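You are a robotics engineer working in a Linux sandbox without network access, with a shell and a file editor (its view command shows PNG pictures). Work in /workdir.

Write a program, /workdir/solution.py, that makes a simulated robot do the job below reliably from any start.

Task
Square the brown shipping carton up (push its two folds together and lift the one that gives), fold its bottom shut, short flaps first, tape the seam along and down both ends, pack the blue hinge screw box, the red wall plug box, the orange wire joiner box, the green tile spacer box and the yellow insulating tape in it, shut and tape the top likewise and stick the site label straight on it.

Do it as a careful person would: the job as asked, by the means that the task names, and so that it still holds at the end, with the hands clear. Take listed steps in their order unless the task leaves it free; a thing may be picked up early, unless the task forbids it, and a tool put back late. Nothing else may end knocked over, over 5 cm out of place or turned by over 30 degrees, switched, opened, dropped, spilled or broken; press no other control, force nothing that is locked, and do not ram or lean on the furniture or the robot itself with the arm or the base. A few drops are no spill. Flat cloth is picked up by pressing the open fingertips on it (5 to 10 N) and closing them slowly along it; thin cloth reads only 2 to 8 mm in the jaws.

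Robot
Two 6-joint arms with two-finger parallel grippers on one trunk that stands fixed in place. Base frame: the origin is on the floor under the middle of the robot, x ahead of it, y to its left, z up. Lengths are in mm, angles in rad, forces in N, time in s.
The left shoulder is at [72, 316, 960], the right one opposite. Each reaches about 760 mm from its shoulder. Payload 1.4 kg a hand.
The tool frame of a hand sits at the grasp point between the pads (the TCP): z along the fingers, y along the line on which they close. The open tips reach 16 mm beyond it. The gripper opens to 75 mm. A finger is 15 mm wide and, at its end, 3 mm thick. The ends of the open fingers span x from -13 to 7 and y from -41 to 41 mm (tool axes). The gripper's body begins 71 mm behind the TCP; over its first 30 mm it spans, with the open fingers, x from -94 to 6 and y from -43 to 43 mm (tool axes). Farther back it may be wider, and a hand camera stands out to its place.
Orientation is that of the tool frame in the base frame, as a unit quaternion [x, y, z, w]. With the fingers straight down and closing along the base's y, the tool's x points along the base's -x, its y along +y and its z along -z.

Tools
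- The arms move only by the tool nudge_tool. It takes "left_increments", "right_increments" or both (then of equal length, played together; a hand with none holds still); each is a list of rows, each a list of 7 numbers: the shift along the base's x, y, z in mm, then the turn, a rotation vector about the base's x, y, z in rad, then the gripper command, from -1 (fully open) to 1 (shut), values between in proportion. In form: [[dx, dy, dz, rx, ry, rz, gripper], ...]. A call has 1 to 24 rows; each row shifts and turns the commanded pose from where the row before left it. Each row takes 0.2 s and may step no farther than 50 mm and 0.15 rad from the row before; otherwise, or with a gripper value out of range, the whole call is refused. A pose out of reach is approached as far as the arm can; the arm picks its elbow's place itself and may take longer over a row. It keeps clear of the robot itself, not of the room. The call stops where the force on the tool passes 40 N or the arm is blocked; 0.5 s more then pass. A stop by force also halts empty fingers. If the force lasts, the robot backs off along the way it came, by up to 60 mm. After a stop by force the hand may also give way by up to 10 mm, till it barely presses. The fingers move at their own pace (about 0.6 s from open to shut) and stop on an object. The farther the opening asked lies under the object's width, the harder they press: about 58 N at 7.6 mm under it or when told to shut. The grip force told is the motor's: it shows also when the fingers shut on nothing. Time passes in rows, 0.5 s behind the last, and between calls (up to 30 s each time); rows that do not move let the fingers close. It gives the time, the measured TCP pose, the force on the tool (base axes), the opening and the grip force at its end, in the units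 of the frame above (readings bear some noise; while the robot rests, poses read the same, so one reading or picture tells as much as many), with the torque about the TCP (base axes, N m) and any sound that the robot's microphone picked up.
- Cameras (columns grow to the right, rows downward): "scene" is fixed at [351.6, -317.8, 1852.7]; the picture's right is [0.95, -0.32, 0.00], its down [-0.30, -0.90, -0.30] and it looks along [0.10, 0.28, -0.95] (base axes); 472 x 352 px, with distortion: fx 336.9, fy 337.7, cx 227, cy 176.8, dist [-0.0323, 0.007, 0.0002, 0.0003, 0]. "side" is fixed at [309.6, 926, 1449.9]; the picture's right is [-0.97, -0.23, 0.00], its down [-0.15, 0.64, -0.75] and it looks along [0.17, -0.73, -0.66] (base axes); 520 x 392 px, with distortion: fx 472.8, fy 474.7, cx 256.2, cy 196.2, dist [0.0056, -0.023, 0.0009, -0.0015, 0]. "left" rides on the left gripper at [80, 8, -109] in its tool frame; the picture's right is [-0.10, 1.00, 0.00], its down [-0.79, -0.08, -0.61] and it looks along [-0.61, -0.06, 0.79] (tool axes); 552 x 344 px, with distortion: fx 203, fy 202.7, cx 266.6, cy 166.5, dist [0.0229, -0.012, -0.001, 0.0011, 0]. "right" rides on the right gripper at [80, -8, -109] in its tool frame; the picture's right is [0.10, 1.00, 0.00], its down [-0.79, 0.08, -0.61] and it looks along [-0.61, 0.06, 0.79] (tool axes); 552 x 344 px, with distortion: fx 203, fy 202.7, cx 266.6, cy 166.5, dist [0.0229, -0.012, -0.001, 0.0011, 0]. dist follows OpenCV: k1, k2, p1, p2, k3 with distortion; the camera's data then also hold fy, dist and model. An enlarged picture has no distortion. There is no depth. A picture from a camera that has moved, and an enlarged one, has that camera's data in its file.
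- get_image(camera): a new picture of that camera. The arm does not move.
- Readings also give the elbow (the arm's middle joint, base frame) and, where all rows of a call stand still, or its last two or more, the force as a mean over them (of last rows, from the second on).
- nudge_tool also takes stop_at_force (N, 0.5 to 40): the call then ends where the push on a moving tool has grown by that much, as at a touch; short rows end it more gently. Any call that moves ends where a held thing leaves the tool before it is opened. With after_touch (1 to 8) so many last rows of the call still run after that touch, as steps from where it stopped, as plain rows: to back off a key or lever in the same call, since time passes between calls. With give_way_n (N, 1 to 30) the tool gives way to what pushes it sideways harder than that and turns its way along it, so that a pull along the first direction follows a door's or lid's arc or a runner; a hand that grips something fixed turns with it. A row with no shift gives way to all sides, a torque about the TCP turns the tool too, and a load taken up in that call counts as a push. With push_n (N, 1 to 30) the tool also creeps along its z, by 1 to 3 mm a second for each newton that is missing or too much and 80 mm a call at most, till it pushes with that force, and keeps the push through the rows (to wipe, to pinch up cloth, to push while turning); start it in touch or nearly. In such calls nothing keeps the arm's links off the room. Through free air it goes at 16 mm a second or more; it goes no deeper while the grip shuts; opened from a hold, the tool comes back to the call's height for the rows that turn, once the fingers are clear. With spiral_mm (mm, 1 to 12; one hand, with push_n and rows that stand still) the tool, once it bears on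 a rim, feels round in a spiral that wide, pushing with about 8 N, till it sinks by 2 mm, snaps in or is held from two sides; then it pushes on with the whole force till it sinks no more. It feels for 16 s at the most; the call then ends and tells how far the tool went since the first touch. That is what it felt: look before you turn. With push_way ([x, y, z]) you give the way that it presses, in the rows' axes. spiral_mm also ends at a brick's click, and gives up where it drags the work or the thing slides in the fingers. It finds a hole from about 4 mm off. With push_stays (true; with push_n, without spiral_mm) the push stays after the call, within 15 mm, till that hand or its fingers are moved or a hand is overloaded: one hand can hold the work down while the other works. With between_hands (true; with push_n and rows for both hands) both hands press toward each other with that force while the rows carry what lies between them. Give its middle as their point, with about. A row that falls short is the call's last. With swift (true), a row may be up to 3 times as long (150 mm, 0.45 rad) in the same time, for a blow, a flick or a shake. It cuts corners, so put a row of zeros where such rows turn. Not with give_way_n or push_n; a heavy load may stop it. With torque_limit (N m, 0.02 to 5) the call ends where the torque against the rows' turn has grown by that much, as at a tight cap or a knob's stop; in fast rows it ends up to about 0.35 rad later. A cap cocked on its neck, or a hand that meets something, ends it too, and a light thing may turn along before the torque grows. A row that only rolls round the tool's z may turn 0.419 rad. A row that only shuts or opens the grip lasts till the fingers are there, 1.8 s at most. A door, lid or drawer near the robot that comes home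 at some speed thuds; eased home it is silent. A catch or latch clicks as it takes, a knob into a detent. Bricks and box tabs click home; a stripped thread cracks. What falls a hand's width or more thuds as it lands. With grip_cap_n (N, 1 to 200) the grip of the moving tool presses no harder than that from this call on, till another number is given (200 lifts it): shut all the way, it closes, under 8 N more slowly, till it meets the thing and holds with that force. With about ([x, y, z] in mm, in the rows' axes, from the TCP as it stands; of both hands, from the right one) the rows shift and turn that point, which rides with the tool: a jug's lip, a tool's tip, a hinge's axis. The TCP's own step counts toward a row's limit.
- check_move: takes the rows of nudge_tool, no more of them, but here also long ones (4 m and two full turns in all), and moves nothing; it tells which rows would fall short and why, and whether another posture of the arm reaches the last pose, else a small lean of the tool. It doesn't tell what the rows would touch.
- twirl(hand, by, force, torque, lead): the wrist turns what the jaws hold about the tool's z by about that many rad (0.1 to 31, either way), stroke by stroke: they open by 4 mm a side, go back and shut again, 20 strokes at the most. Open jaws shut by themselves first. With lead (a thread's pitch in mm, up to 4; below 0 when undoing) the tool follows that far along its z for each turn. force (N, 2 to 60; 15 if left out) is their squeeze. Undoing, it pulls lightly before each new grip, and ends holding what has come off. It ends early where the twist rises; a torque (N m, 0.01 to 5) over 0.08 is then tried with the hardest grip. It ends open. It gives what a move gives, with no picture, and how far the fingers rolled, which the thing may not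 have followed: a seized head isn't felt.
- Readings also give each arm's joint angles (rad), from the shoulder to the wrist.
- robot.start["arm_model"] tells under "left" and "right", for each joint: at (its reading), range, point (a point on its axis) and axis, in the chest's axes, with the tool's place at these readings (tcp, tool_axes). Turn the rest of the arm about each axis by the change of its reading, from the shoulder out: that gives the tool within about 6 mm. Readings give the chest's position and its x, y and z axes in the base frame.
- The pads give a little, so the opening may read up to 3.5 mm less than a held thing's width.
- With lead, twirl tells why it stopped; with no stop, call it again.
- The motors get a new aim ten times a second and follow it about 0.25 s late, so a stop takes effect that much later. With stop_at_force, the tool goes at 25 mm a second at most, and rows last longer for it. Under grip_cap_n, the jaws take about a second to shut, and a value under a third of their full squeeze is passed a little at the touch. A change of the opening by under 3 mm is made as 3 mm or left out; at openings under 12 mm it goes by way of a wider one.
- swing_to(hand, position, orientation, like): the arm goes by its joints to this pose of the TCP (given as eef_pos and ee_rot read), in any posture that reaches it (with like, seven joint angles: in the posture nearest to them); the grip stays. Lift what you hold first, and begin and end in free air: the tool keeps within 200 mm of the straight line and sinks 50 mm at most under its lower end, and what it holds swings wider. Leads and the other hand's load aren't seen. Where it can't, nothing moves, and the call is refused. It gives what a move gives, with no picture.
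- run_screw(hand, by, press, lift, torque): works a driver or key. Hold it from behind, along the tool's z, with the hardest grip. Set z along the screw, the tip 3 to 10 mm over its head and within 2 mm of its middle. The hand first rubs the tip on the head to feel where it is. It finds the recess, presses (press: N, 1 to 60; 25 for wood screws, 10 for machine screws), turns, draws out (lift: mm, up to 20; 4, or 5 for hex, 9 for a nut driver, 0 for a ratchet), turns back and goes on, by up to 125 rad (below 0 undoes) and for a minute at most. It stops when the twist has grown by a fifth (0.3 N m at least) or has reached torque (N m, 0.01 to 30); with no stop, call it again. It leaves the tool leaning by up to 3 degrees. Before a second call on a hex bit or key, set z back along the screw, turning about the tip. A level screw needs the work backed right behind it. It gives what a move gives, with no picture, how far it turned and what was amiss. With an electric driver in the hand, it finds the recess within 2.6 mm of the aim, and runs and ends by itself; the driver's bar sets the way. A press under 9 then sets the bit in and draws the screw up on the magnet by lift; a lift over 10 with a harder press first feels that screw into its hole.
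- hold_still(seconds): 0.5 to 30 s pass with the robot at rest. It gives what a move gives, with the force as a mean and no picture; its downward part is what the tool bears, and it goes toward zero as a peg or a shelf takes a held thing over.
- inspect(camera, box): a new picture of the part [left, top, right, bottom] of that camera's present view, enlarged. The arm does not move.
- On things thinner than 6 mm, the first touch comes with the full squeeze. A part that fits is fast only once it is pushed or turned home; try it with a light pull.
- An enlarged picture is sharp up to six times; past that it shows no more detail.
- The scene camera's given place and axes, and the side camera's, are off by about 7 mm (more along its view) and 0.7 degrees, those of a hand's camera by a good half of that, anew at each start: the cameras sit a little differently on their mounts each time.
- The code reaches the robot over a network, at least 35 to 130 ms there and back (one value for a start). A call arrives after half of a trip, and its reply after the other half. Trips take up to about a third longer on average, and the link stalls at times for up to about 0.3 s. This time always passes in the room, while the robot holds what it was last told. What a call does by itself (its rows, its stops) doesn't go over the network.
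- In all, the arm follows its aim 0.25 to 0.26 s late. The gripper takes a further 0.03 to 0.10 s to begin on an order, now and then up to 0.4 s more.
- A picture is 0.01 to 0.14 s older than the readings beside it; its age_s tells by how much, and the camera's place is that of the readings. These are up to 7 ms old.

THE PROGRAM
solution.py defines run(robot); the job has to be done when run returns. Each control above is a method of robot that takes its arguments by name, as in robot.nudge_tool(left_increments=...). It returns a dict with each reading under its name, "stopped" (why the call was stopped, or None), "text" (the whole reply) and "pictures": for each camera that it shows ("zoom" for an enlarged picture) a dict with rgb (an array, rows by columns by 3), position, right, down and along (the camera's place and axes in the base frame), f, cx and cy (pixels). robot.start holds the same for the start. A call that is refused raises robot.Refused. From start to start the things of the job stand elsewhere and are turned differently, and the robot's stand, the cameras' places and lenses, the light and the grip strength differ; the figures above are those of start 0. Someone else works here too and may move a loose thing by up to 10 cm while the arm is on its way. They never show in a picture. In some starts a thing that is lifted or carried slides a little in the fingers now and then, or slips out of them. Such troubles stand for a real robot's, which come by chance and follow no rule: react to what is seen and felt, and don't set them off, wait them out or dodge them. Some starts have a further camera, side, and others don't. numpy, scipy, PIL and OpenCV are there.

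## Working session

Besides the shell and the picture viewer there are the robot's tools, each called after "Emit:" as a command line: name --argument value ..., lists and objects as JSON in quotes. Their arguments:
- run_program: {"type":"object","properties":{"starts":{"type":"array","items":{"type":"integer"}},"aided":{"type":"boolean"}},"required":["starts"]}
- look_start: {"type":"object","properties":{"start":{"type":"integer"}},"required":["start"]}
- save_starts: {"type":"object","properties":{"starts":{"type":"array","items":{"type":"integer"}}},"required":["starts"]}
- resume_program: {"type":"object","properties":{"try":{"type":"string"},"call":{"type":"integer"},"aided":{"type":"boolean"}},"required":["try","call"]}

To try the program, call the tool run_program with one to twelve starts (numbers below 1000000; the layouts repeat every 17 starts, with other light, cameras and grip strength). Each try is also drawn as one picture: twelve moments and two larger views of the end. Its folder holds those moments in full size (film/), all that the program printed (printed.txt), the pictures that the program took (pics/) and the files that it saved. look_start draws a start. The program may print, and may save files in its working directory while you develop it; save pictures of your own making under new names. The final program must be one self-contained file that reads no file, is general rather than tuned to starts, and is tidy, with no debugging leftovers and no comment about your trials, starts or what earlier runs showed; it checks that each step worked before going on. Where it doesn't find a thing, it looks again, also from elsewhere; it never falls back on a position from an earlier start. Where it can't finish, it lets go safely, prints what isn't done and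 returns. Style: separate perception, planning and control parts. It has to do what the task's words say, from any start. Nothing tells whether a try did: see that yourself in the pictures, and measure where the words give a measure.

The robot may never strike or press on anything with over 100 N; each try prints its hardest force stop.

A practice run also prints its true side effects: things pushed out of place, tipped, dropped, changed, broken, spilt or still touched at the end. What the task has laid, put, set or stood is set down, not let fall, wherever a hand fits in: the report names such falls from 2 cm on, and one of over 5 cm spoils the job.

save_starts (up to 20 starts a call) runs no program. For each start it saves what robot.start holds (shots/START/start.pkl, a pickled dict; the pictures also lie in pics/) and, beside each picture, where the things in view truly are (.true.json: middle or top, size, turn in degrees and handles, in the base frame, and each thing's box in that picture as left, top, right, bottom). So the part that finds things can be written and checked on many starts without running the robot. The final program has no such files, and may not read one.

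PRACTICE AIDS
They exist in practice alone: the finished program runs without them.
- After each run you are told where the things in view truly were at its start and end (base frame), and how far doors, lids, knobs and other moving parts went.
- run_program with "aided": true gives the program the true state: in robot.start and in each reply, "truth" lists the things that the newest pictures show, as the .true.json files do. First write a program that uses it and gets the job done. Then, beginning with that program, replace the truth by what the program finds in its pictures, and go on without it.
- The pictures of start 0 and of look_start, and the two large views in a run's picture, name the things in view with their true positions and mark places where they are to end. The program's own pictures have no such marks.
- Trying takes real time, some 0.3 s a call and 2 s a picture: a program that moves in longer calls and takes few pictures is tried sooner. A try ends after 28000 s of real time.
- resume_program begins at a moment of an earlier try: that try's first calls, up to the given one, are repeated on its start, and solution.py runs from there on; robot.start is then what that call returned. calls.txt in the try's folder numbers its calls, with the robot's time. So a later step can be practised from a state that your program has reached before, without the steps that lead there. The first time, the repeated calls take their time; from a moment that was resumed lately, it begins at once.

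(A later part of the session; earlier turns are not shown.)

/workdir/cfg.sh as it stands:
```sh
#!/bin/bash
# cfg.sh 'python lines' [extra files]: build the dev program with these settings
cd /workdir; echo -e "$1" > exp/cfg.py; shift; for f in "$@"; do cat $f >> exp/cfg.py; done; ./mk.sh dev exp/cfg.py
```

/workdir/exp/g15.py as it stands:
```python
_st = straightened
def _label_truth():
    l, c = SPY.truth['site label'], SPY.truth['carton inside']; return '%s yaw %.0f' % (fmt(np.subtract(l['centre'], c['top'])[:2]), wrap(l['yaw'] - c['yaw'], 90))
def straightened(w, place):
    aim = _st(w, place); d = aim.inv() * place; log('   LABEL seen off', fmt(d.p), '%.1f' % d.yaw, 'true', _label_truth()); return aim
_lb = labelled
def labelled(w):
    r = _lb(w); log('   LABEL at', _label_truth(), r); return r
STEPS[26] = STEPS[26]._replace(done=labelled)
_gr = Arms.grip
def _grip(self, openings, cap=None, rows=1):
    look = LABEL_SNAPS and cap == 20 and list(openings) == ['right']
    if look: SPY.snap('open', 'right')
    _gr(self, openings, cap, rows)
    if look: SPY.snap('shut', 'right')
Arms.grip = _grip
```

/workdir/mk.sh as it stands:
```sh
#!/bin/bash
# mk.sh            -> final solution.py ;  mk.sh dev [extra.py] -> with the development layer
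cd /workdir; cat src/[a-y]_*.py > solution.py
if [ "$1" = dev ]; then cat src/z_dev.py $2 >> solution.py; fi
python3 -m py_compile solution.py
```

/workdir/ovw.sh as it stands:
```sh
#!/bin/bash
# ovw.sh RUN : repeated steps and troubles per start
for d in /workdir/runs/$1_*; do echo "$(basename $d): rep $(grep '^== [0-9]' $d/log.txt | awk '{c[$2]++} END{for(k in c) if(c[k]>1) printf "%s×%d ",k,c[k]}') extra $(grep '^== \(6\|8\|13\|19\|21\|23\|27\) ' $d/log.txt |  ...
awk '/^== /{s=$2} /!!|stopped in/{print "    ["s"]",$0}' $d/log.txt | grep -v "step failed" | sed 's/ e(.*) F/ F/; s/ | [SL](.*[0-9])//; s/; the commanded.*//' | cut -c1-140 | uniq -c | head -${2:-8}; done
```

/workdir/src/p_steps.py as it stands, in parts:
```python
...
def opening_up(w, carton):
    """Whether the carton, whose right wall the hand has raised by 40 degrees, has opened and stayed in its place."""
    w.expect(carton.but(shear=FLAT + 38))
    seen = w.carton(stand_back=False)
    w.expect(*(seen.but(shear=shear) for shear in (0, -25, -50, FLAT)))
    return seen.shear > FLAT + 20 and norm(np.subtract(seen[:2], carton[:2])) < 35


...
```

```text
truly, at the start (base frame, mm): brown shipping carton middle [499.0, 107.0, 742.0], turned -83.0 degrees; blue hinge screw box middle [369.0, 294.0, 759.0], turned 110.0 degrees; brown shipping carton inside top [455.0, 101.0, 828.0], turned -83.0 degrees; red wall plug box middle [479.0, 466.0, 760.0], turned 114.0 degrees; orange wire joiner box middle [537.0, 361.0, 758.0], turned -15.0 degrees; green tile spacer box middle [357.0, 452.0, 757.0], turned -69.0 degrees; yellow insulating tape middle [637.0, 421.0, 749.0], turned -110.0 degrees; site label middle [426.0, -443.0, 815.0], turned -72.0 degrees; label feeder middle [451.0, -435.0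, 777.0], turned -72.0 degrees; brown shipping carton right bottom flap middle [436.0, -108.0, 745.0], turned to -0.0 degrees (shut 90.0, open 0.0); red tape gun middle [564.0, -235.0, 769.0], turned -2.0 degrees; brown shipping carton back bottom flap middle [428.0, -74.0, 752.0], turned to 0.0 degrees (shut 90.0, open 0.0); brown shipping carton back wall middle [521.0, -62.0, 752.0], turned to 178.0 degrees (shut 90.0, open 0.0)
truly, at the end (base frame, mm): brown shipping carton middle [346.0, -17.0, 876.0], turned -88.0 degrees; blue hinge screw box middle [370.0, 300.0, 759.0], turned 108.0 degrees; brown shipping carton inside top [433.0, -14.0, 921.0], turned -88.0 degrees; red wall plug box middle [479.0, 466.0, 760.0], turned 114.0 degrees; orange wire joiner box middle [537.0, 361.0, 758.0], turned -15.0 degrees; green tile spacer box middle [357.0, 452.0, 757.0], turned -69.0 degrees; yellow insulating tape middle [637.0, 421.0, 749.0], turned -110.0 degrees; site label middle [426.0, -443.0, 815.0], turned -72.0 degrees; label feeder middle [451.0, -435.0, 777.0], turned -72.0 degrees
truly, parts that move: brown shipping carton right bottom flap turns from 90 (shut) to 0 (open) degrees: -0 at the start, -0 to 111 on the way, 88.1 at the end; brown shipping carton back bottom flap turns from 90 (shut) to 0 (open) degrees: 0 at the start, -13 to 90.3 on the way, 52.6 at the end; brown shipping carton back wall turns from 90 (shut) to 0 (open) degrees: 178 at the start, 45 to 178 on the way, 90.9 at the end; brown shipping carton left bottom flap turns from 90 (shut) to 0 (open) degrees: 0 at the start, -0.2 to 112.7 on the way, 87.8 at the end; brown shipping carton left wall turns from 90 (shut) to 0 (open) degrees: 2 at the start, 2 to 92.4 on the way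, 89.1 at the end; brown shipping carton front bottom flap turns from 90 (shut) to 0 (open) degrees: 0 at the start, -1.5 to 90.3 on the way, 47.6 at the end; brown shipping carton left top flap turns from 90 (shut) to 0 (open) degrees: 0 at the start, 0 to 0 on the way, -0 at the end; brown shipping carton front top flap turns from 90 (shut) to 0 (open) degrees: 0 at the start, 0 to 2 on the way, 2 at the end
reached the end, cpu 42

start 107: the program ran to its end; ended at 356 s after 240 calls; force stops 0; side effects: none; picture: runs/103_start107/film.png
truly, at the start (base frame, mm): brown shipping carton middle [370.0, 0.0, 742.0], turned -90.0 degrees; blue hinge screw box middle [293.0, 357.0, 759.0], turned 36.0 degrees; brown shipping carton inside top [325.0, 0.0, 828.0], turned -90.0 degrees; red wall plug box middle [255.0, 186.0, 760.0], turned 117.0 degrees; orange wire joiner box middle [459.0, 380.0, 758.0], turned -22.0 degrees; green tile spacer box middle [366.0, 179.0, 757.0], turned -135.0 degrees; yellow insulating tape middle [540.0, 229.0, 749.0], turned -3.0 degrees; site label middle [290.0, -515.0, 815.0], turned -90.0 degrees; brown shipping carton back bottom flap middle [276.0, -170.0, 752.0], turned to 0.0 degrees (shut 90.0, open 0.0); brown shipping carton back wall middle [370.0, -170.0, 752.0], turned to 178.0 degrees (shut 90.0, open 0.0); brown shipping carton front bottom flap middle [276.0, 0.0, 742.0], turned to 0.0 degrees (shut 90.0, open 0.0); brown shipping carton left bottom flap middle [280.0, 35.0, 749.0], turned to 0.0 degrees (shut 90.0, open 0.0); brown shipping carton left wall middle [370.0, 35.0, 749.0], turned to 2.0 degrees (shut 90.0, open 0.0); brown shipping carton back top flap middle [464.0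, -170.0, 752.0], turned to 0.0 degrees (shut 90.0, open 0.0); brown shipping carton front top flap middle [464.0, 0.0, 742.0], turned to 0.0 degrees (shut 90.0, open 0.0); brown shipping carton left top flap middle [460.0, 35.0, 749.0], turned to 0.0 degrees (shut 90.0, open 0.0)
truly, at the end (base frame, mm): brown shipping carton middle [352.0, -1.0, 876.0], turned -91.0 degrees; blue hinge screw box middle [293.0, 357.0, 759.0], turned 36.0 degrees; brown shipping carton inside top [439.0, -2.0, 921.0], turned -91.0 degrees; red wall plug box middle [255.0, 186.0, 760.0], turned 117.0 degrees; orange wire joiner box middle [459.0, 380.0, 758.0], turned -22.0 degrees; green tile spacer box middle [366.0, 179.0, 757.0], turned -135.0 degrees; yellow insulating tape middle [540.0, 229.0, 749.0], turned -3.0 degrees; site label middle [290.0, -515.0, 815.0], turned -90.0 degrees; label feeder middle [316.0, -515.0, 777.0], turned -90.0 degrees; red tape gun middle [394.0, -391.0, 769.0], turned 2.0 degrees
truly, parts that move: brown shipping carton back bottom flap turns from 90 (shut) to 0 (open) degrees: 0 at the start, -13.2 to 90.3 on the way, 52.9 at the end; brown shipping carton back wall turns from 90 (shut) to 0 (open) degrees: 178 at the start, 45 to 178 on the way, 91.7 at the end; brown shipping carton front bottom flap turns from 90 (shut) to 0 (open) degrees: 0 at the start, -0.1 to 90.3 on the way, 48.4 at the end; brown shipping carton left bottom flap turns from 90 (shut) to 0 (open) degrees: 0 at the start, -0.7 to 122.8 on the way, 88.6 at the end; brown shipping carton left wall turns from 90 (shut) to 0 (open) degrees: 2 at the start, 2 to 90.2 on the way, 88.3 at the end; brown shipping carton back top flap turns from 90 (shut) to 0 (open) degrees: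 0 at the start, -0.6 to 0.6 on the way, -0.1 at the end; brown shipping carton front top flap turns from 90 (shut) to 0 (open) degrees: 0 at the start, 0 to 2.8 on the way, 1.8 at the end; brown shipping carton left top flap turns from 90 (shut) to 0 (open) degrees: 0 at the start, 0 to 0 on the way, 0 at the end
reached the end, cpu 38

start 108: the program ran to its end; ended at 374 s after 244 calls; force stops 0; side effects: none; picture: runs/103_start108/film.png
truly, at the start (base frame, mm): brown shipping carton middle [381.0, 43.0, 742.0], turned -83.0 degrees; blue hinge screw box middle [375.0, 400.0, 759.0], turned -103.0 degrees; brown shipping carton inside top [337.0, 38.0, 828.0], turned -83.0 degrees; red wall plug box middle [339.0, 281.0, 760.0], turned -111.0 degrees; orange wire joiner box middle [573.0, 176.0, 758.0], turned 96.0 degrees; green tile spacer box middle [454.0, 231.0, 757.0], turned 12.0 degrees; yellow insulating tape middle [524.0, 382.0, 749.0], turned 116.0 degrees; site label middle [334.0, -505.0, 815.0], turned -113.0 degrees; brown shipping carton back bottom flap middle [308.0, -137.0, 752.0], turned to 0.0 degrees (shut 90.0, open 0.0); brown shipping carton front bottom flap middle [288.0, 32.0, 742.0], turned to 0.0 degrees (shut 90.0, open 0.0); brown shipping carton left bottom flap middle [288.0, 67.0, 749.0], turned to 0.0 degrees (shut 90.0, open 0.0); brown shipping carton back wall middle [401.0, -126.0, 752.0], turned to 178.0 degrees (shut 90.0, open 0.0); brown shipping carton left wall middle [377.0, 78.0, 749.0], turned to 2.0 degrees (shut 90.0, open 0.0); brown shipping carton back top flap middle [495.0, -114.0, 752.0], turned to 0.0 degrees (shut 90.0, open 0.0); brown shipping carton front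 top flap middle [474.0, 54.0, 742.0], turned to 0.0 degrees (shut 90.0, open 0.0); brown shipping carton left top flap middle [466.0, 89.0, 749.0], turned to 0.0 degrees (shut 90.0, open 0.0)
truly, at the end (base frame, mm): brown shipping carton middle [352.0, -14.0, 876.0], turned -91.0 degrees; blue hinge screw box middle [375.0, 400.0, 759.0], turned -103.0 degrees; brown shipping carton inside top [439.0, -16.0, 921.0], turned -91.0 degrees; red wall plug box middle [339.0, 281.0, 760.0], turned -111.0 degrees; orange wire joiner box middle [661.0, 180.0, 758.0], turned 92.0 degrees; green tile spacer box middle [456.0, 266.0, 757.0], turned -1.0 degrees; yellow insulating tape middle [524.0, 382.0, 749.0], turned 116.0 degrees; site label middle [334.0, -505.0, 815.0], turned -113.0 degrees; label feeder middle [358.0, -515.0, 777.0], turned -113.0 degrees; red tape gun middle [454.0, -339.0, 769.0], turned -1.0 degrees; brown shipping carton right wall middle [437.0, -140.0, 876.0], turned to 88.1 degrees (shut 90.0, open 0.0)
truly, parts that move: brown shipping carton back bottom flap turns from 90 (shut) to 0 (open) degrees: 0 at the start, -12.1 to 90.3 on the way, 53 at the end; brown shipping carton front bottom flap turns from 90 (shut) to 0 (open) degrees: 0 at the start, -0.2 to 90.3 on the way, 48.1 at the end; brown shipping carton left bottom flap turns from 90 (shut) to 0 (open) degrees: 0 at the start, 0 to 121.1 on the way, 88.7 at the end; brown shipping carton back wall turns from 90 (shut) to 0 (open) degrees: 178 at the start, 45 to 178 on the way, 91.9 at the end; brown shipping carton left wall turns from 90 (shut) to 0 (open) degrees: 2 at the start, 2 to 89.2 on the way, 88.1 at the end; brown shipping carton back top flap turns from 90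 (shut) to 0 (open) degrees: 0 at the start, -0.7 to 0.6 on the way, -0.4 at the end; brown shipping carton front top flap turns from 90 (shut) to 0 (open) degrees: 0 at the start, 0 to 1.9 on the way, 1.9 at the end; brown shipping carton left top flap turns from 90 (shut) to 0 (open) degrees: 0 at the start, 0 to 0 on the way, 0 at the end
reached the end, cpu 65

start 109: the program ran to its end; ended at 351 s after 240 calls; force stops 0; side effects: none; picture: runs/103_start109/film.png
truly, at the start (base frame, mm): blue hinge screw box middle [353.0, 405.0, 759.0], turned 166.0 degrees; brown shipping carton inside top [421.0, 31.0, 828.0], turned -107.0 degrees; red wall plug box middle [424.0, 232.0, 760.0], turned -176.0 degrees; orange wire joiner box middle [457.0, 330.0, 758.0], turned 107.0 degrees; green tile spacer box middle [617.0, 207.0, 757.0], turned -137.0 degrees; yellow insulating tape middle [557.0, 375.0, 749.0], turned -154.0 degrees; site label middle [349.0, -523.0, 815.0], turned -104.0 degrees; brown shipping carton back bottom flap middle [324.0, -117.0, 752.0], turned to 0.0 degrees (shut 90.0, open 0.0); brown shipping carton front bottom flap middle [373.0, 46.0, 742.0], turned to 0.0 degrees (shut 90.0, open 0.0); brown shipping carton back wall middle [414.0, -144.0, 752.0], turned to 178.0 degrees (shut 90.0, open 0.0); brown shipping carton left bottom flap middle [387.0, 78.0, 749.0], turned to 0.0 degrees (shut 90.0, open 0.0); brown shipping carton left wall middle [473.0, 52.0, 749.0], turned to 2.0 degrees (shut 90.0, open 0.0); brown shipping carton back top flap middle [503.0, -172.0, 752.0], turned to 0.0 degrees (shut 90.0, open 0.0); brown shipping carton front top flap middle [553.0, -9.0, 742.0], turned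 to 0.0 degrees (shut 90.0, open 0.0); brown shipping carton left top flap middle [559.0, 26.0, 749.0], turned to 0.0 degrees (shut 90.0, open 0.0)
truly, at the end (base frame, mm): brown shipping carton middle [348.0, -20.0, 876.0], turned -90.0 degrees; blue hinge screw box middle [353.0, 405.0, 759.0], turned 166.0 degrees; brown shipping carton inside top [435.0, -19.0, 921.0], turned -90.0 degrees; red wall plug box middle [424.0, 232.0, 760.0], turned -176.0 degrees; orange wire joiner box middle [457.0, 330.0, 758.0], turned 107.0 degrees; green tile spacer box middle [617.0, 209.0, 757.0], turned -137.0 degrees; yellow insulating tape middle [557.0, 375.0, 749.0], turned -154.0 degrees; site label middle [349.0, -523.0, 815.0], turned -104.0 degrees; label feeder middle [374.0, -529.0, 777.0], turned -104.0 degrees; red tape gun middle [496.0, -359.0, 769.0], turned -5.0 degrees; brown shipping carton right wall middle [436.0, -144.0, 876.0], turned to 88.1 degrees (shut 90.0, open 0.0)
truly, parts that move: brown shipping carton back bottom flap turns from 90 (shut) to 0 (open) degrees: 0 at the start, -12.9 to 90.3 on the way, 53 at the end; brown shipping carton front bottom flap turns from 90 (shut) to 0 (open) degrees: 0 at the start, -0.2 to 90.3 on the way, 48.3 at the end; brown shipping carton back wall turns from 90 (shut) to 0 (open) degrees: 178 at the start, 45 to 178 on the way, 91.9 at the end; brown shipping carton left bottom flap turns from 90 (shut) to 0 (open) degrees: 0 at the start, -0.3 to 123.2 on the way, 88.7 at the end; brown shipping carton left wall turns from 90 (shut) to 0 (open) degrees: 2 at the start, 2 to 89.6 on the way, 88.1 at the end; brown shipping carton back top flap turns from 90 (shut) to 0 (open) degrees: 0 at the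 start, -1.9 to 0.6 on the way, -0.7 at the end; brown shipping carton front top flap turns from 90 (shut) to 0 (open) degrees: 0 at the start, 0 to 2.2 on the way, 2.2 at the end; brown shipping carton left top flap turns from 90 (shut) to 0 (open) degrees: 0 at the start, 0 to 1.3 on the way, 1.3 at the end
reached the end, cpu 38

start 110: the program ran to its end; ended at 327 s after 227 calls; force stops 0; side effects: none; picture: runs/103_start110/film.png
truly, at the start (base frame, mm): brown shipping carton middle [470.0, 0.0, 742.0], turned -90.0 degrees; blue hinge screw box middle [334.0, 324.0, 759.0], turned 128.0 degrees; brown shipping carton inside top [425.0, 0.0, 828.0], turned -90.0 degrees; red wall plug box middle [338.0, 191.0, 760.0], turned 36.0 degrees; orange wire joiner box middle [647.0, 234.0, 758.0], turned 154.0 degrees; green tile spacer box middle [455.0, 246.0, 757.0], turned -9.0 degrees; yellow insulating tape middle [480.0, 332.0, 749.0], turned 23.0 degrees; site label middle [390.0, -515.0, 815.0], turned -90.0 degrees; label feeder middle [416.0, -515.0, 777.0], turned -90.0 degrees; red tape gun middle [494.0, -391.0, 769.0], turned 2.0 degrees; brown shipping carton right bottom flap middle [380.0, -205.0, 745.0], turned to -0.0 degrees (shut 90.0, open 0.0); brown shipping carton back bottom flap middle [376.0, -170.0, 752.0], turned to 0.0 degrees (shut 90.0, open 0.0); brown shipping carton back wall middle [470.0, -170.0, 752.0], turned to 178.0 degrees (shut 90.0, open 0.0); brown shipping carton back top flap middle [564.0, -170.0, 752.0], turned to 0.0 degrees (shut 90.0, open 0.0)
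truly, at the end (base frame, mm): brown shipping carton middle [351.0, -16.0, 876.0], turned -90.0 degrees; blue hinge screw box middle [334.0, 324.0, 759.0], turned 128.0 degrees; brown shipping carton inside top [437.0, -16.0, 921.0], turned -90.0 degrees; red wall plug box middle [336.0, 193.0, 760.0], turned 35.0 degrees; orange wire joiner box middle [647.0, 234.0, 758.0], turned 154.0 degrees; green tile spacer box middle [455.0, 246.0, 757.0], turned -9.0 degrees; yellow insulating tape middle [480.0, 332.0, 749.0], turned 23.0 degrees; site label middle [390.0, -515.0, 815.0], turned -90.0 degrees; label feeder middle [416.0, -515.0, 777.0], turned -90.0 degrees; red tape gun middle [494.0, -391.0, 769.0], turned 2.0 degrees; brown shipping carton right wall middle [437.0, -141.0, 876.0], turned to 88.3 degrees (shut 90.0, open 0.0)
truly, parts that move: brown shipping carton right bottom flap turns from 90 (shut) to 0 (open) degrees: -0 at the start, -0 to 119.7 on the way, 88.7 at the end; brown shipping carton back bottom flap turns from 90 (shut) to 0 (open) degrees: 0 at the start, -13.7 to 90.3 on the way, 52.9 at the end; brown shipping carton back wall turns from 90 (shut) to 0 (open) degrees: 178 at the start, 45 to 178 on the way, 91.7 at the end; brown shipping carton back top flap turns from 90 (shut) to 0 (open) degrees: 0 at the start, -2 to 0.6 on the way, -1.6 at the end; brown shipping carton left bottom flap turns from 90 (shut) to 0 (open) degrees: 0 at the start, -0.1 to 121.6 on the way, 88.6 at the end; brown shipping carton left wall turns from 90 (shut) to 0 (open) degrees: 2 at the start, 2 to 89.6 on the way, 88.3 at the end; brown shipping carton left top flap turns from 90 (shut) to 0 (open) degrees: 0 at the start, 0 to 0 on the way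, 0 at the end; brown shipping carton front bottom flap turns from 90 (shut) to 0 (open) degrees: 0 at the start, -0.1 to 90.3 on the way, 48 at the end
reached the end, cpu 36

start 111: the program ran to its end; ended at 338 s after 238 calls; force stops 0; side effects: none; picture: runs/103_start111/film.png
truly, at the start (base frame, mm): brown shipping carton middle [437.0, 26.0, 742.0], turned -83.0 degrees; blue hinge screw box middle [430.0, 354.0, 759.0], turned 91.0 degrees; brown shipping carton inside top [393.0, 20.0, 828.0], turned -83.0 degrees; red wall plug box middle [337.0, 292.0, 760.0], turned -115.0 degrees; orange wire joiner box middle [633.0, 298.0, 758.0], turned 80.0 degrees; green tile spacer box middle [538.0, 265.0, 757.0], turned 119.0 degrees; yellow insulating tape middle [641.0, 445.0, 749.0], turned 59.0 degrees; site label middle [450.0, -507.0, 815.0], turned -78.0 degrees; brown shipping carton front bottom flap middle [344.0, 14.0, 742.0], turned to 0.0 degrees (shut 90.0, open 0.0); brown shipping carton back bottom flap middle [366.0, -155.0, 752.0], turned to 0.0 degrees (shut 90.0, open 0.0); brown shipping carton left bottom flap middle [344.0, 49.0, 749.0], turned to 0.0 degrees (shut 90.0, open 0.0); brown shipping carton back wall middle [459.0, -143.0, 752.0], turned to 178.0 degrees (shut 90.0, open 0.0); brown shipping carton left wall middle [433.0, 61.0, 749.0], turned to 2.0 degrees (shut 90.0, open 0.0); brown shipping carton front top flap middle [530.0, 38.0, 742.0], turned to 0.0 degrees (shut 90.0, open 0.0); brown shipping carton back top flap middle [552.0, -131.0, 752.0], turned to 0.0 degrees (shut 90.0, open 0.0); brown shipping carton left top flap middle [522.0, 72.0, 749.0], turned to 0.0 degrees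 (shut 90.0, open 0.0)
truly, at the end (base frame, mm): brown shipping carton middle [354.0, 7.0, 876.0], turned -91.0 degrees; blue hinge screw box middle [430.0, 354.0, 759.0], turned 91.0 degrees; brown shipping carton inside top [441.0, 6.0, 921.0], turned -91.0 degrees; red wall plug box middle [337.0, 292.0, 760.0], turned -115.0 degrees; orange wire joiner box middle [633.0, 298.0, 758.0], turned 80.0 degrees; green tile spacer box middle [538.0, 265.0, 757.0], turned 119.0 degrees; yellow insulating tape middle [641.0, 445.0, 749.0], turned 59.0 degrees; site label middle [450.0, -507.0, 815.0], turned -78.0 degrees; label feeder middle [476.0, -502.0, 777.0], turned -78.0 degrees; red tape gun middle [535.0, -323.0, 769.0], turned -9.0 degrees; brown shipping carton left wall middle [443.0, 125.0, 876.0], turned to 88.0 degrees (shut 90.0, open 0.0)
truly, parts that move: brown shipping carton front bottom flap turns from 90 (shut) to 0 (open) degrees: 0 at the start, -0.1 to 90.3 on the way, 47.6 at the end; brown shipping carton back bottom flap turns from 90 (shut) to 0 (open) degrees: 0 at the start, -13.2 to 90.3 on the way, 53 at the end; brown shipping carton left bottom flap turns from 90 (shut) to 0 (open) degrees: 0 at the start, -0.1 to 117.6 on the way, 88.7 at the end; brown shipping carton back wall turns from 90 (shut) to 0 (open) degrees: 178 at the start, 45 to 178 on the way, 92 at the end; brown shipping carton left wall turns from 90 (shut) to 0 (open) degrees: 2 at the start, 2 to 89.9 on the way, 88 at the end; brown shipping carton front top flap turns from 90 (shut) to 0 (open) degrees: 0 at the start, 0 to 3.7 on the way, 3.7 at the end; brown shipping carton back top flap turns from 90 (shut) to 0 (open) degrees: 0 at the start, -1.9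 to 0.4 on the way, -0.8 at the end; brown shipping carton left top flap turns from 90 (shut) to 0 (open) degrees: 0 at the start, 0 to 0 on the way, 0 at the end
reached the end, cpu 37
```

```bash
cd /workdir; ./ovw.sh 103 4; for d in runs/103_*; do echo "$(basename $d) $(awk '/^== /{on=($2==2)} on' $d/log.txt | grep -c 'pin_lower_layer:5 ') pins; $(awk '/^== /{on=($2==2)} on' $d/log.txt | grep SEEN | sed 's/(0 0 0 0)//; s/(-\?[0-9] -\?[0-9] -\?[0-9] -\?[0-9])//; s/ *SEEN//; s/  */ /g' | head -n -1 | tr '\n' '|')"; done | cut -c1-330; grep -h "fold_long_flaps:1[2678] " runs/103*/log.txt | sed 's/.*fold_long_flaps://; s/ w[0-9.]*//g; s/L(.*) R(/R(/' | sort -n | awk '$1==12||$1==17' | cut -c1-90
```

```text
103_start102: rep  extra 6 8  0 thud
103_start103: rep  extra  0 thud
103_start104: rep  extra  0 thud
103_start105: rep  extra  0 thud
103_start106: rep  extra 6 8  0 thud
      1     [3]    !! carton seen wrongly
103_start107: rep  extra  0 thud
      1     [1]    !! carton seen wrongly
103_start108: rep  extra  0 thud
103_start109: rep  extra  0 thud
      1     [2]    !! carton seen wrongly
103_start110: rep  extra  0 thud
103_start111: rep  extra  0 thud
103_start92: rep 1×2  extra  0 thud
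103_start99: rep  extra  0 thud
103_start102 2 pins;  L(528 102) y-1.4 s-88 TRUE L(525 99) y-1.0 s-88 fits (1.21 1.22 1.13) 3 1.22| L(532 107) y-1.0 s-55 TRUE L(530 105) y-1.0 s-56 fits (1.12 0.68) 2 1.12|
103_start103 1 pins;  L(477 55) y-1.0 s-54 TRUE L(477 57) y0.0 s-55 fits (1.18 1.18 1.15 0.74) 4 1.18|
103_start104 1 pins;  L(461 35) y-1.0 s-54 TRUE L(464 37) y-1.0 s-54 fits (1.11 0.69) 2 1.11|
103_start105 1 pins;  L(480 -0) y1.8 s-55 TRUE L(477 2) y2.0 s-54 fits (1.07 0.74) 2 1.07|
103_start106 1 pins;  L(509 120) y6.8 s-56 TRUE L(503 121) y7.0 s-56 fits (1.16 0.66) 2 1.16|
103_start107 1 pins;  L(517 0) y-1.4 s-55 TRUE L(514 2) y-1.0 s-55 fits (1.15 0.66) 2 1.15|
103_start108 1 pins;  L(497 69) y-1.2 s-54 TRUE L(492 69) y-1.0 s-54 fits (1.10 0.77) 2 1.10|
103_start109 1 pins;  L(488 13) y-6.3 s-55 TRUE L(484 13) y-6.0 s-55 fits (1.03 0.66) 2 1.03|
103_start110 1 pins;  L(476 6) y-0.1 s-55 TRUE L(475 5) y0.0 s-55 fits (1.23 1.24 1.10 0.72) 4 1.24|
103_start111 1 pins;  L(483 54) y0.5 s-55 TRUE L(485 53) y0.0 s-55 fits (1.16 0.76) 2 1.16|
103_start92 1 pins;  L(486 15) y-4.0 s-54 TRUE L(483 16) y-4.0 s-55 fits (0.97 0.72 1.04 0.81) 9 1.05|
103_start99 1 pins;  L(495 55) y-0.9 s-55 TRUE L(497 56) y-1.0 s-54 fits (1.06 0.69) 2 1.06|
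12 R(393 44 927) e(-5 -4 -7) F(2 0 5) | S(443 -21) y0.0 s-2 (0 0 89 94)
12 R(393 49 928) e(-0 -0 -6) F(-3 1 3) | S(436 -29) y2.0 s-2 (0 -0 92 95)
12 R(395 44 927) e(-2 -6 -7) F(1 -1 4) | S(440 -20) y0.0 s-2 (0 1 92 96)
12 R(395 45 925) e(-3 -5 -9) F(1 -0 4) | S(437 -22) y1.0 s-2 (-0 -1 94 97)
12 R(395 59 924) e(-5 -5 -10) F(-0 -0 4) | S(446 -4) y0.0 s-2 (-0 -0 93 97)
12 R(396 46 925) e(-2 -5 -9) F(1 1 4) | S(439 -17) y0.0 s-2 (0 -0 92 96)
12 R(397 46 925) e(2 -3 -9) F(-4 -1 4) | S(436 -15) y2.0 s-1 (0 -1 95 98)
12 R(397 48 926) e(-2 -6 -8) F(1 0 2) | S(441 -20) y-1.0 s-2 (0 0 92 96)
12 R(398 51 924) e(-2 -6 -10) F(0 0 4) | S(446 -11) y0.0 s-2 (0 -0 93 96)
12 R(398 67 926) e(-0 -5 -8) F(-0 0 4) | S(444 2) y-1.0 s-2 (0 1 94 97)
12 R(399 42 925) e(-1 -5 -9) F(-1 -1 4) | S(443 -23) y0.0 s-2 (0 -1 94 98)
12 R(400 58 925) e(1 -5 -10) F(1 1 4) | S(440 -5) y0.0 s-2 (0 0 93 96)
17 R(391 -59 990) e(3 2 -2) F(3 0 1) | S(434 -29) y1.0 s-1 (0 36 84 88)
17 R(392 -61 989) e(0 -1 -3) F(2 1 0) | S(437 -22) y1.0 s-2 (-0 38 84 88)
17 R(392 -62 991) e(0 1 -1) F(-1 1 -0) | S(441 -21) y0.0 s-2 (0 37 83 89)
17 R(393 -58 990) e(1 2 -2) F(1 -1 1) | S(439 -17) y0.0 s-2 (0 37 84 88)
17 R(393 -59 990) e(2 1 -2) F(3 0 1) | S(438 -20) y0.0 s-2 (0 37 83 89)
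17 R(394 -45 988) e(0 3 -4) F(1 0 1) | S(438 -6) y-1.0 s-2 (0 37 84 88)
17 R(394 -45 990) e(-0 1 -2) F(1 0 -0) | S(443 -4) y-1.0 s-2 (-0 36 84 88)
17 R(394 -57 991) e(0 -0 -2) F(3 0 -0) | S(440 -19) y-1.0 s-2 (0 37 83 89)
17 R(395 -38 990) e(3 0 -2) F(3 1 -0) | S(440 2) y-1.0 s-2 (0 36 83 89)
17 R(396 -52 990) e(2 1 -2) F(3 0 0) | S(443 -11) y0.0 s-2 (0 36 83 88)
17 R(396 -59 987) e(6 2 -5) F(0 0 -0) | S(435 -15) y2.0 s-1 (0 37 85 87)
17 R(396 -63 989) e(2 -0 -3) F(-1 1 -0) | S(441 -23) y0.0 s-2 (0 38 83 89)
```

```bash
cd /workdir; for s in 106 107 109; do grep -B1 "seen wrongly" runs/103_start$s/log.txt | cut -c1-170 | head -1; done; awk '/^== /{on=($2==2)} on' runs/103_start102/log.txt | grep pin_ | cut -c1-120; awk '/^== /{on=($2==5||$2==6||$2==7||$2==8)} on' runs/103_start106/log.txt | grep "SEEN\|==" | cut -c1-150;  awk '/^== /{on=($2==3||$2==4)} on' runs/103_start106/log.txt | grep "SEEN\|==" | cut -c1-150
```

```text
   SEEN S(436 8) y5.3 s-5 (-1 -0 1 -1)  TRUE S(428 9) y5.0 s-5 (0 -0 1 0) fits (1.10 0.58) 2 1.10
   SEEN L(510 -2) y-0.9 s-88 (0 0 0 0)  TRUE L(370 0) y0.0 s-88 (0 0 0 -0) fits (1.18 1.22 1.21 0.86) 4 1.22
   SEEN L(489 10) y-5.5 s1 (0 0 0 0)  TRUE L(485 17) y-5.0 s-1 (-0 0 0 0) fits (1.14 0.93 0.46 0.60) 5 1.14
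#73 pin_lower_layer:5 L(372 77 744) e(-2 0 4) F(-2 2 6) w0.0
#75 pin_lower_layer:8 L(375 79 747) e(1 2 -2) F(0 -1 -1) w0.0
#77 pin_lower_layer:9 L(374 78 751) e(0 3 -0) F(0 -1 -0) w0.0 | L(520 100) y0.0 s-88 (-0 0 0 0) tilt2
#79 pin_lower_layer:9 L(374 77 751) e(0 2 1) F(-0 0 0) w0.0
#81 pin_lower_layer:9 L(375 77 751) e(0 2 2) F(-1 -1 0) w0.0
#83 pin_lower_layer:10 L(392 77 746) e(-9 2 -2) F(-2 2 -1) w0.0 | L(524 99) y-1.0 s-88 (0 0 0 0) tilt2
#85 pin_lower_layer:12 L(389 76 743) e(-2 -1 -5) F(0 -1 9) w0.0 | L(525 99) y-1.0 s-88 (0 0 0 0) tilt2
#87 pin_lower_layer:16 L(378 77 745) e(6 -0 2) F(1 -0 1) w0.0
#90 pin_lower_layer:5 L(378 81 745) e(-2 1 5) F(-3 2 6) w0.0
#92 pin_lower_layer:8 L(377 83 748) e(-2 2 -3) F(-0 0 -2) w0.0
#94 pin_lower_layer:9 L(381 81 752) e(-1 2 -2) F(-1 1 0) w0.0
#96 pin_lower_layer:9 L(380 81 752) e(0 2 -1) F(0 -0 -1) w0.0
#98 pin_lower_layer:9 L(379 79 752) e(0 1 -0) F(-0 0 0) w0.0
#100 pin_lower_layer:10 L(401 81 752) e(-4 3 -1) F(-1 2 0) w0.0 | L(530 98) y-2.0 s-88 (-0 0 0 0) tilt2
#102 pin_lower_layer:12 L(399 80 748) e(-2 -0 -0) F(-2 -1 11) w0.0
== 5 folding the bottom's left flap (resume at 164, t=223)
   SEEN S(440 41) y0.2 s-2 (-1 -0 60 0)  TRUE S(433 42) y0.0 s-2 (0 -1 60 1) fits (1.15 1.15 1.02) 3 1.15
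== 6 setting the carton in place (resume at 181, t=250)
   SEEN S(440 -12) y-0.1 s2 (-1 -0 59 0)  TRUE S(433 -10) y0.0 s2 (0 -1 60 1) fits (1.15 1.14) 2 1.15
== 7 folding the bottom's right flap (resume at 194, t=271)
   SEEN S(440 -65) y0.3 s-1 (-1 -1 59 60)  TRUE S(433 -65) y0.0 s-0 (0 -1 60 60) fits (1.17 1.08 1.07) 3 1.17
== 8 setting the carton in place (resume at 209, t=296)
   SEEN S(443 -17) y2.0 s-1 (-1 -0 60 60)  TRUE S(436 -16) y2.0 s-1 (0 -1 60 60) fits (1.15 1.15) 2 1.15
== 3 standing it bottom up (resume at 120, t=164)
   SEEN S(436 8) y5.3 s-5 (-1 -0 1 -1)  TRUE S(428 9) y5.0 s-5 (0 -0 1 0) fits (1.10 0.58) 2 1.10
== 4 setting the carton in place (resume at 143, t=195)
   SEEN S(440 -11) y0.7 s-0 (-1 -0 -0 -0)  TRUE S(433 -9) y1.0 s-0 (0 -1 -0 1) fits (1.11 1.11) 2 1.11
```

```bash
cd /workdir; sed -i 's/shear=FLAT + 38/shear=FLAT + 34/' src/p_steps.py; ./mk.sh; cp solution.py bak/solution_104.py; rm -rf bak/src_104; cp -r src bak/src_104; ./cfg.sh "INJECT=lambda w: False\nLABEL_SNAPS=False" exp/g13.py exp/g15.py; grep -c LAST_STEP exp/cfg.py; python3 -c "import solution"
```

```text
0
```

Emit:
run_program --starts '[112,113,114,115,116,117,118,119,120,121,122,123]' --aided true

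```text
start 112: the program ran to its end; ended at 1143 s after 873 calls; force stops 0; side effects: none; picture: runs/104_start112/film.png
truly, at the start (base frame, mm): brown shipping carton middle [435.0, -19.0, 742.0], turned -99.0 degrees; blue hinge screw box middle [531.0, 406.0, 759.0], turned 177.0 degrees; brown shipping carton inside top [391.0, -12.0, 828.0], turned -99.0 degrees; red wall plug box middle [316.0, 202.0, 760.0], turned -4.0 degrees; orange wire joiner box middle [426.0, 370.0, 758.0], turned 85.0 degrees; green tile spacer box middle [559.0, 227.0, 757.0], turned 108.0 degrees; yellow insulating tape middle [271.0, 311.0, 749.0], turned -108.0 degrees; site label middle [373.0, -534.0, 815.0], turned -115.0 degrees; brown shipping carton back bottom flap middle [316.0, -172.0, 752.0], turned to 0.0 degrees (shut 90.0, open 0.0); brown shipping carton back wall middle [409.0, -186.0, 752.0], turned to 178.0 degrees (shut 90.0, open 0.0); brown shipping carton front bottom flap middle [343.0, -4.0, 742.0], turned to 0.0 degrees (shut 90.0, open 0.0); brown shipping carton left bottom flap middle [352.0, 30.0, 749.0], turned to 0.0 degrees (shut 90.0, open 0.0); brown shipping carton left wall middle [441.0, 16.0, 749.0], turned to 2.0 degrees (shut 90.0, open 0.0); brown shipping carton back top flap middle [501.0, -201.0, 752.0], turned to 0.0 degrees (shut 90.0, open 0.0); brown shipping carton front top flap middle [528.0, -33.0, 742.0], turned to 0.0 degrees (shut 90.0, open 0.0); brown shipping carton left top flap middle [530.0, 2.0, 749.0], turned to 0.0 degrees (shut 90.0, open 0.0)
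truly, at the end (base frame, mm): brown shipping carton middle [527.0, -13.0, 792.0], turned -90.0 degrees; blue hinge screw box middle [489.0, -73.0, 766.0], turned 89.0 degrees; brown shipping carton inside top [440.0, -14.0, 748.0], turned -90.0 degrees; red wall plug box middle [413.0, -76.0, 767.0], turned -85.0 degrees; orange wire joiner box middle [486.0, 19.0, 765.0], turned 90.0 degrees; green tile spacer box middle [409.0, 23.0, 764.0], turned -89.0 degrees; yellow insulating tape middle [452.0, -70.0, 796.0], turned -121.0 degrees; site label middle [400.0, -13.0, 845.0], turned 1.0 degrees; label feeder middle [397.0, -545.0, 777.0], turned -115.0 degrees; red tape gun middle [395.0, -401.0, 769.0], turned 1.0 degrees
truly, parts that move: brown shipping carton back bottom flap turns from 90 (shut) to 0 (open) degrees: 0 at the start, -13.7 to 90.3 on the way, 90 at the end; brown shipping carton back wall turns from 90 (shut) to 0 (open) degrees: 178 at the start, 45 to 178 on the way, 91.5 at the end; brown shipping carton front bottom flap turns from 90 (shut) to 0 (open) degrees: 0 at the start, -0.1 to 90.3 on the way, 90 at the end; brown shipping carton left bottom flap turns from 90 (shut) to 0 (open) degrees: 0 at the start, -1 to 119 on the way, 89.7 at the end; brown shipping carton left wall turns from 90 (shut) to 0 (open) degrees: 2 at the start, 2 to 89.1 on the way, 88.5 at the end; brown shipping carton back top flap turns from 90 (shut) to 0 (open) degrees: 0 at the start, -1.6 to 90.3 on the way, 90.2 at the end; brown shipping carton front top flap turns from 90 (shut) to 0 (open) degrees: 0 at the start, -9.6 to 90.3 on the way, 90.1 at the end; brown shipping carton left top flap turns from 90 (shut) to 0 (open) degrees: 0 at the start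, -0.8 to 122.5 on the way, 89.9 at the end
reached the end, cpu 80

start 113: the program ran to its end; ended at 1585 s after 1249 calls; force stops 1, the hardest at 40 N; side effects: none; picture: runs/104_start113/film.png
truly, at the start (base frame, mm): brown shipping carton middle [420.0, 0.0, 742.0], turned -90.0 degrees; blue hinge screw box middle [291.0, 390.0, 759.0], turned -43.0 degrees; brown shipping carton inside top [375.0, 0.0, 828.0], turned -90.0 degrees; red wall plug box middle [340.0, 195.0, 760.0], turned -2.0 degrees; orange wire joiner box middle [301.0, 267.0, 758.0], turned -178.0 degrees; green tile spacer box middle [478.0, 179.0, 757.0], turned -174.0 degrees; yellow insulating tape middle [590.0, 227.0, 749.0], turned 121.0 degrees; site label middle [340.0, -515.0, 815.0], turned -90.0 degrees; brown shipping carton back bottom flap middle [326.0, -170.0, 752.0], turned to 0.0 degrees (shut 90.0, open 0.0); brown shipping carton left bottom flap middle [330.0, 35.0, 749.0], turned to 0.0 degrees (shut 90.0, open 0.0); brown shipping carton front bottom flap middle [326.0, 0.0, 742.0], turned to 0.0 degrees (shut 90.0, open 0.0); brown shipping carton left wall middle [420.0, 35.0, 749.0], turned to 2.0 degrees (shut 90.0, open 0.0); brown shipping carton right bottom flap middle [330.0, -205.0, 745.0], turned to -0.0 degrees (shut 90.0, open 0.0); brown shipping carton back wall middle [420.0, -170.0, 752.0], turned to 178.0 degrees (shut 90.0, open 0.0); brown shipping carton left top flap middle [510.0, 35.0, 749.0], turned to 0.0 degrees (shut 90.0, open 0.0); brown shipping carton right wall middle [420.0, -205.0, 745.0], turned to 2.0 degrees (shut 90.0, open 0.0)
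truly, at the end (base frame, mm): brown shipping carton middle [518.0, -11.0, 792.0], turned -89.0 degrees; blue hinge screw box middle [482.0, -79.0, 766.0], turned -93.0 degrees; brown shipping carton inside top [431.0, -12.0, 748.0], turned -89.0 degrees; red wall plug box middle [404.0, -73.0, 767.0], turned -84.0 degrees; orange wire joiner box middle [481.0, 13.0, 764.0], turned 90.0 degrees; green tile spacer box middle [398.0, 21.0, 764.0], turned 89.0 degrees; yellow insulating tape middle [444.0, -73.0, 796.0], turned 19.0 degrees; site label middle [384.0, -14.0, 845.0], turned 4.0 degrees; label feeder middle [366.0, -515.0, 777.0], turned -90.0 degrees; red tape gun middle [456.0, -382.0, 769.0], turned 3.0 degrees
truly, parts that move: brown shipping carton back bottom flap turns from 90 (shut) to 0 (open) degrees: 0 at the start, -13.9 to 90.3 on the way, 90 at the end; brown shipping carton left bottom flap turns from 90 (shut) to 0 (open) degrees: 0 at the start, 0 to 123.1 on the way, 89.7 at the end; brown shipping carton front bottom flap turns from 90 (shut) to 0 (open) degrees: 0 at the start, -0.3 to 90.3 on the way, 90 at the end; brown shipping carton left wall turns from 90 (shut) to 0 (open) degrees: 2 at the start, 2 to 89.8 on the way, 89.7 at the end; brown shipping carton right bottom flap turns from 90 (shut) to 0 (open) degrees: -0 at the start, -0 to 118.9 on the way, 89.7 at the end; brown shipping carton back wall turns from 90 (shut) to 0 (open) degrees: 178 at the start, 45 to 178 on the way, 90.3 at the end; brown shipping carton left top flap turns from 90 (shut) to 0 (open) degrees: 0 at the start, 0 to 121.7 on the way, 89.8 at the end; brown shipping carton right wall turns from 90 (shut) to 0 (open) degrees: 2 at the start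, 2 to 135 on the way, 89.7 at the end
reached the end, cpu 115

start 114: the program ran to its end; ended at 1246 s after 962 calls; force stops 0; side effects: none; picture: runs/104_start114/film.png
truly, at the start (base frame, mm): brown shipping carton middle [377.0, 121.0, 742.0], turned -75.0 degrees; blue hinge screw box middle [359.0, 471.0, 759.0], turned 131.0 degrees; brown shipping carton inside top [334.0, 110.0, 828.0], turned -75.0 degrees; red wall plug box middle [513.0, 355.0, 760.0], turned -79.0 degrees; orange wire joiner box middle [508.0, 530.0, 758.0], turned 128.0 degrees; green tile spacer box middle [638.0, 459.0, 757.0], turned -112.0 degrees; yellow insulating tape middle [354.0, 373.0, 749.0], turned 176.0 degrees; site label middle [490.0, -396.0, 815.0], turned -81.0 degrees; brown shipping carton back bottom flap middle [329.0, -67.0, 752.0], turned to 0.0 degrees (shut 90.0, open 0.0); brown shipping carton front bottom flap middle [286.0, 97.0, 742.0], turned to 0.0 degrees (shut 90.0, open 0.0); brown shipping carton left bottom flap middle [281.0, 132.0, 749.0], turned to 0.0 degrees (shut 90.0, open 0.0); brown shipping carton back wall middle [420.0, -44.0, 752.0], turned to 178.0 degrees (shut 90.0, open 0.0); brown shipping carton left wall middle [368.0, 155.0, 749.0], turned to 2.0 degrees (shut 90.0, open 0.0); brown shipping carton back top flap middle [511.0, -20.0, 752.0], turned to 0.0 degrees (shut 90.0, open 0.0); brown shipping carton front top flap middle [468.0, 144.0, 742.0], turned to 0.0 degrees (shut 90.0, open 0.0); brown shipping carton left top flap middle [456.0, 177.0, 749.0], turned to 0.0 degrees (shut 90.0, open 0.0)
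truly, at the end (base frame, mm): brown shipping carton middle [518.0, -7.0, 792.0], turned -90.0 degrees; blue hinge screw box middle [479.0, -72.0, 766.0], turned 90.0 degrees; red wall plug box middle [403.0, -74.0, 767.0], turned -90.0 degrees; orange wire joiner box middle [478.0, 19.0, 764.0], turned -88.0 degrees; green tile spacer box middle [401.0, 23.0, 764.0], turned 89.0 degrees; yellow insulating tape middle [442.0, -69.0, 796.0], turned 142.0 degrees; site label middle [388.0, -8.0, 845.0], turned 1.0 degrees; label feeder middle [515.0, -392.0, 777.0], turned -81.0 degrees
truly, parts that move: brown shipping carton back bottom flap turns from 90 (shut) to 0 (open) degrees: 0 at the start, -12.4 to 90.3 on the way, 90 at the end; brown shipping carton front bottom flap turns from 90 (shut) to 0 (open) degrees: 0 at the start, -0.1 to 90.3 on the way, 90 at the end; brown shipping carton left bottom flap turns from 90 (shut) to 0 (open) degrees: 0 at the start, -0.4 to 118 on the way, 89.7 at the end; brown shipping carton back wall turns from 90 (shut) to 0 (open) degrees: 178 at the start, 45 to 178 on the way, 92.3 at the end; brown shipping carton left wall turns from 90 (shut) to 0 (open) degrees: 2 at the start, 2 to 89.3 on the way, 87.7 at the end; brown shipping carton back top flap turns from 90 (shut) to 0 (open) degrees: 0 at the start, -1.5 to 90.3 on the way, 89.9 at the end; brown shipping carton front top flap turns from 90 (shut) to 0 (open) degrees: 0 at the start, -8.7 to 90.3 on the way, 90.1 at the end; brown shipping carton left top flap turns from 90 (shut) to 0 (open) degrees: 0 at the start, 0 to 114.7 on the way, 89.8 at the end
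reached the end, cpu 90

start 115: the program ran to its end; ended at 1325 s after 989 calls; force stops 0; side effects: none; picture: runs/104_start115/film.png
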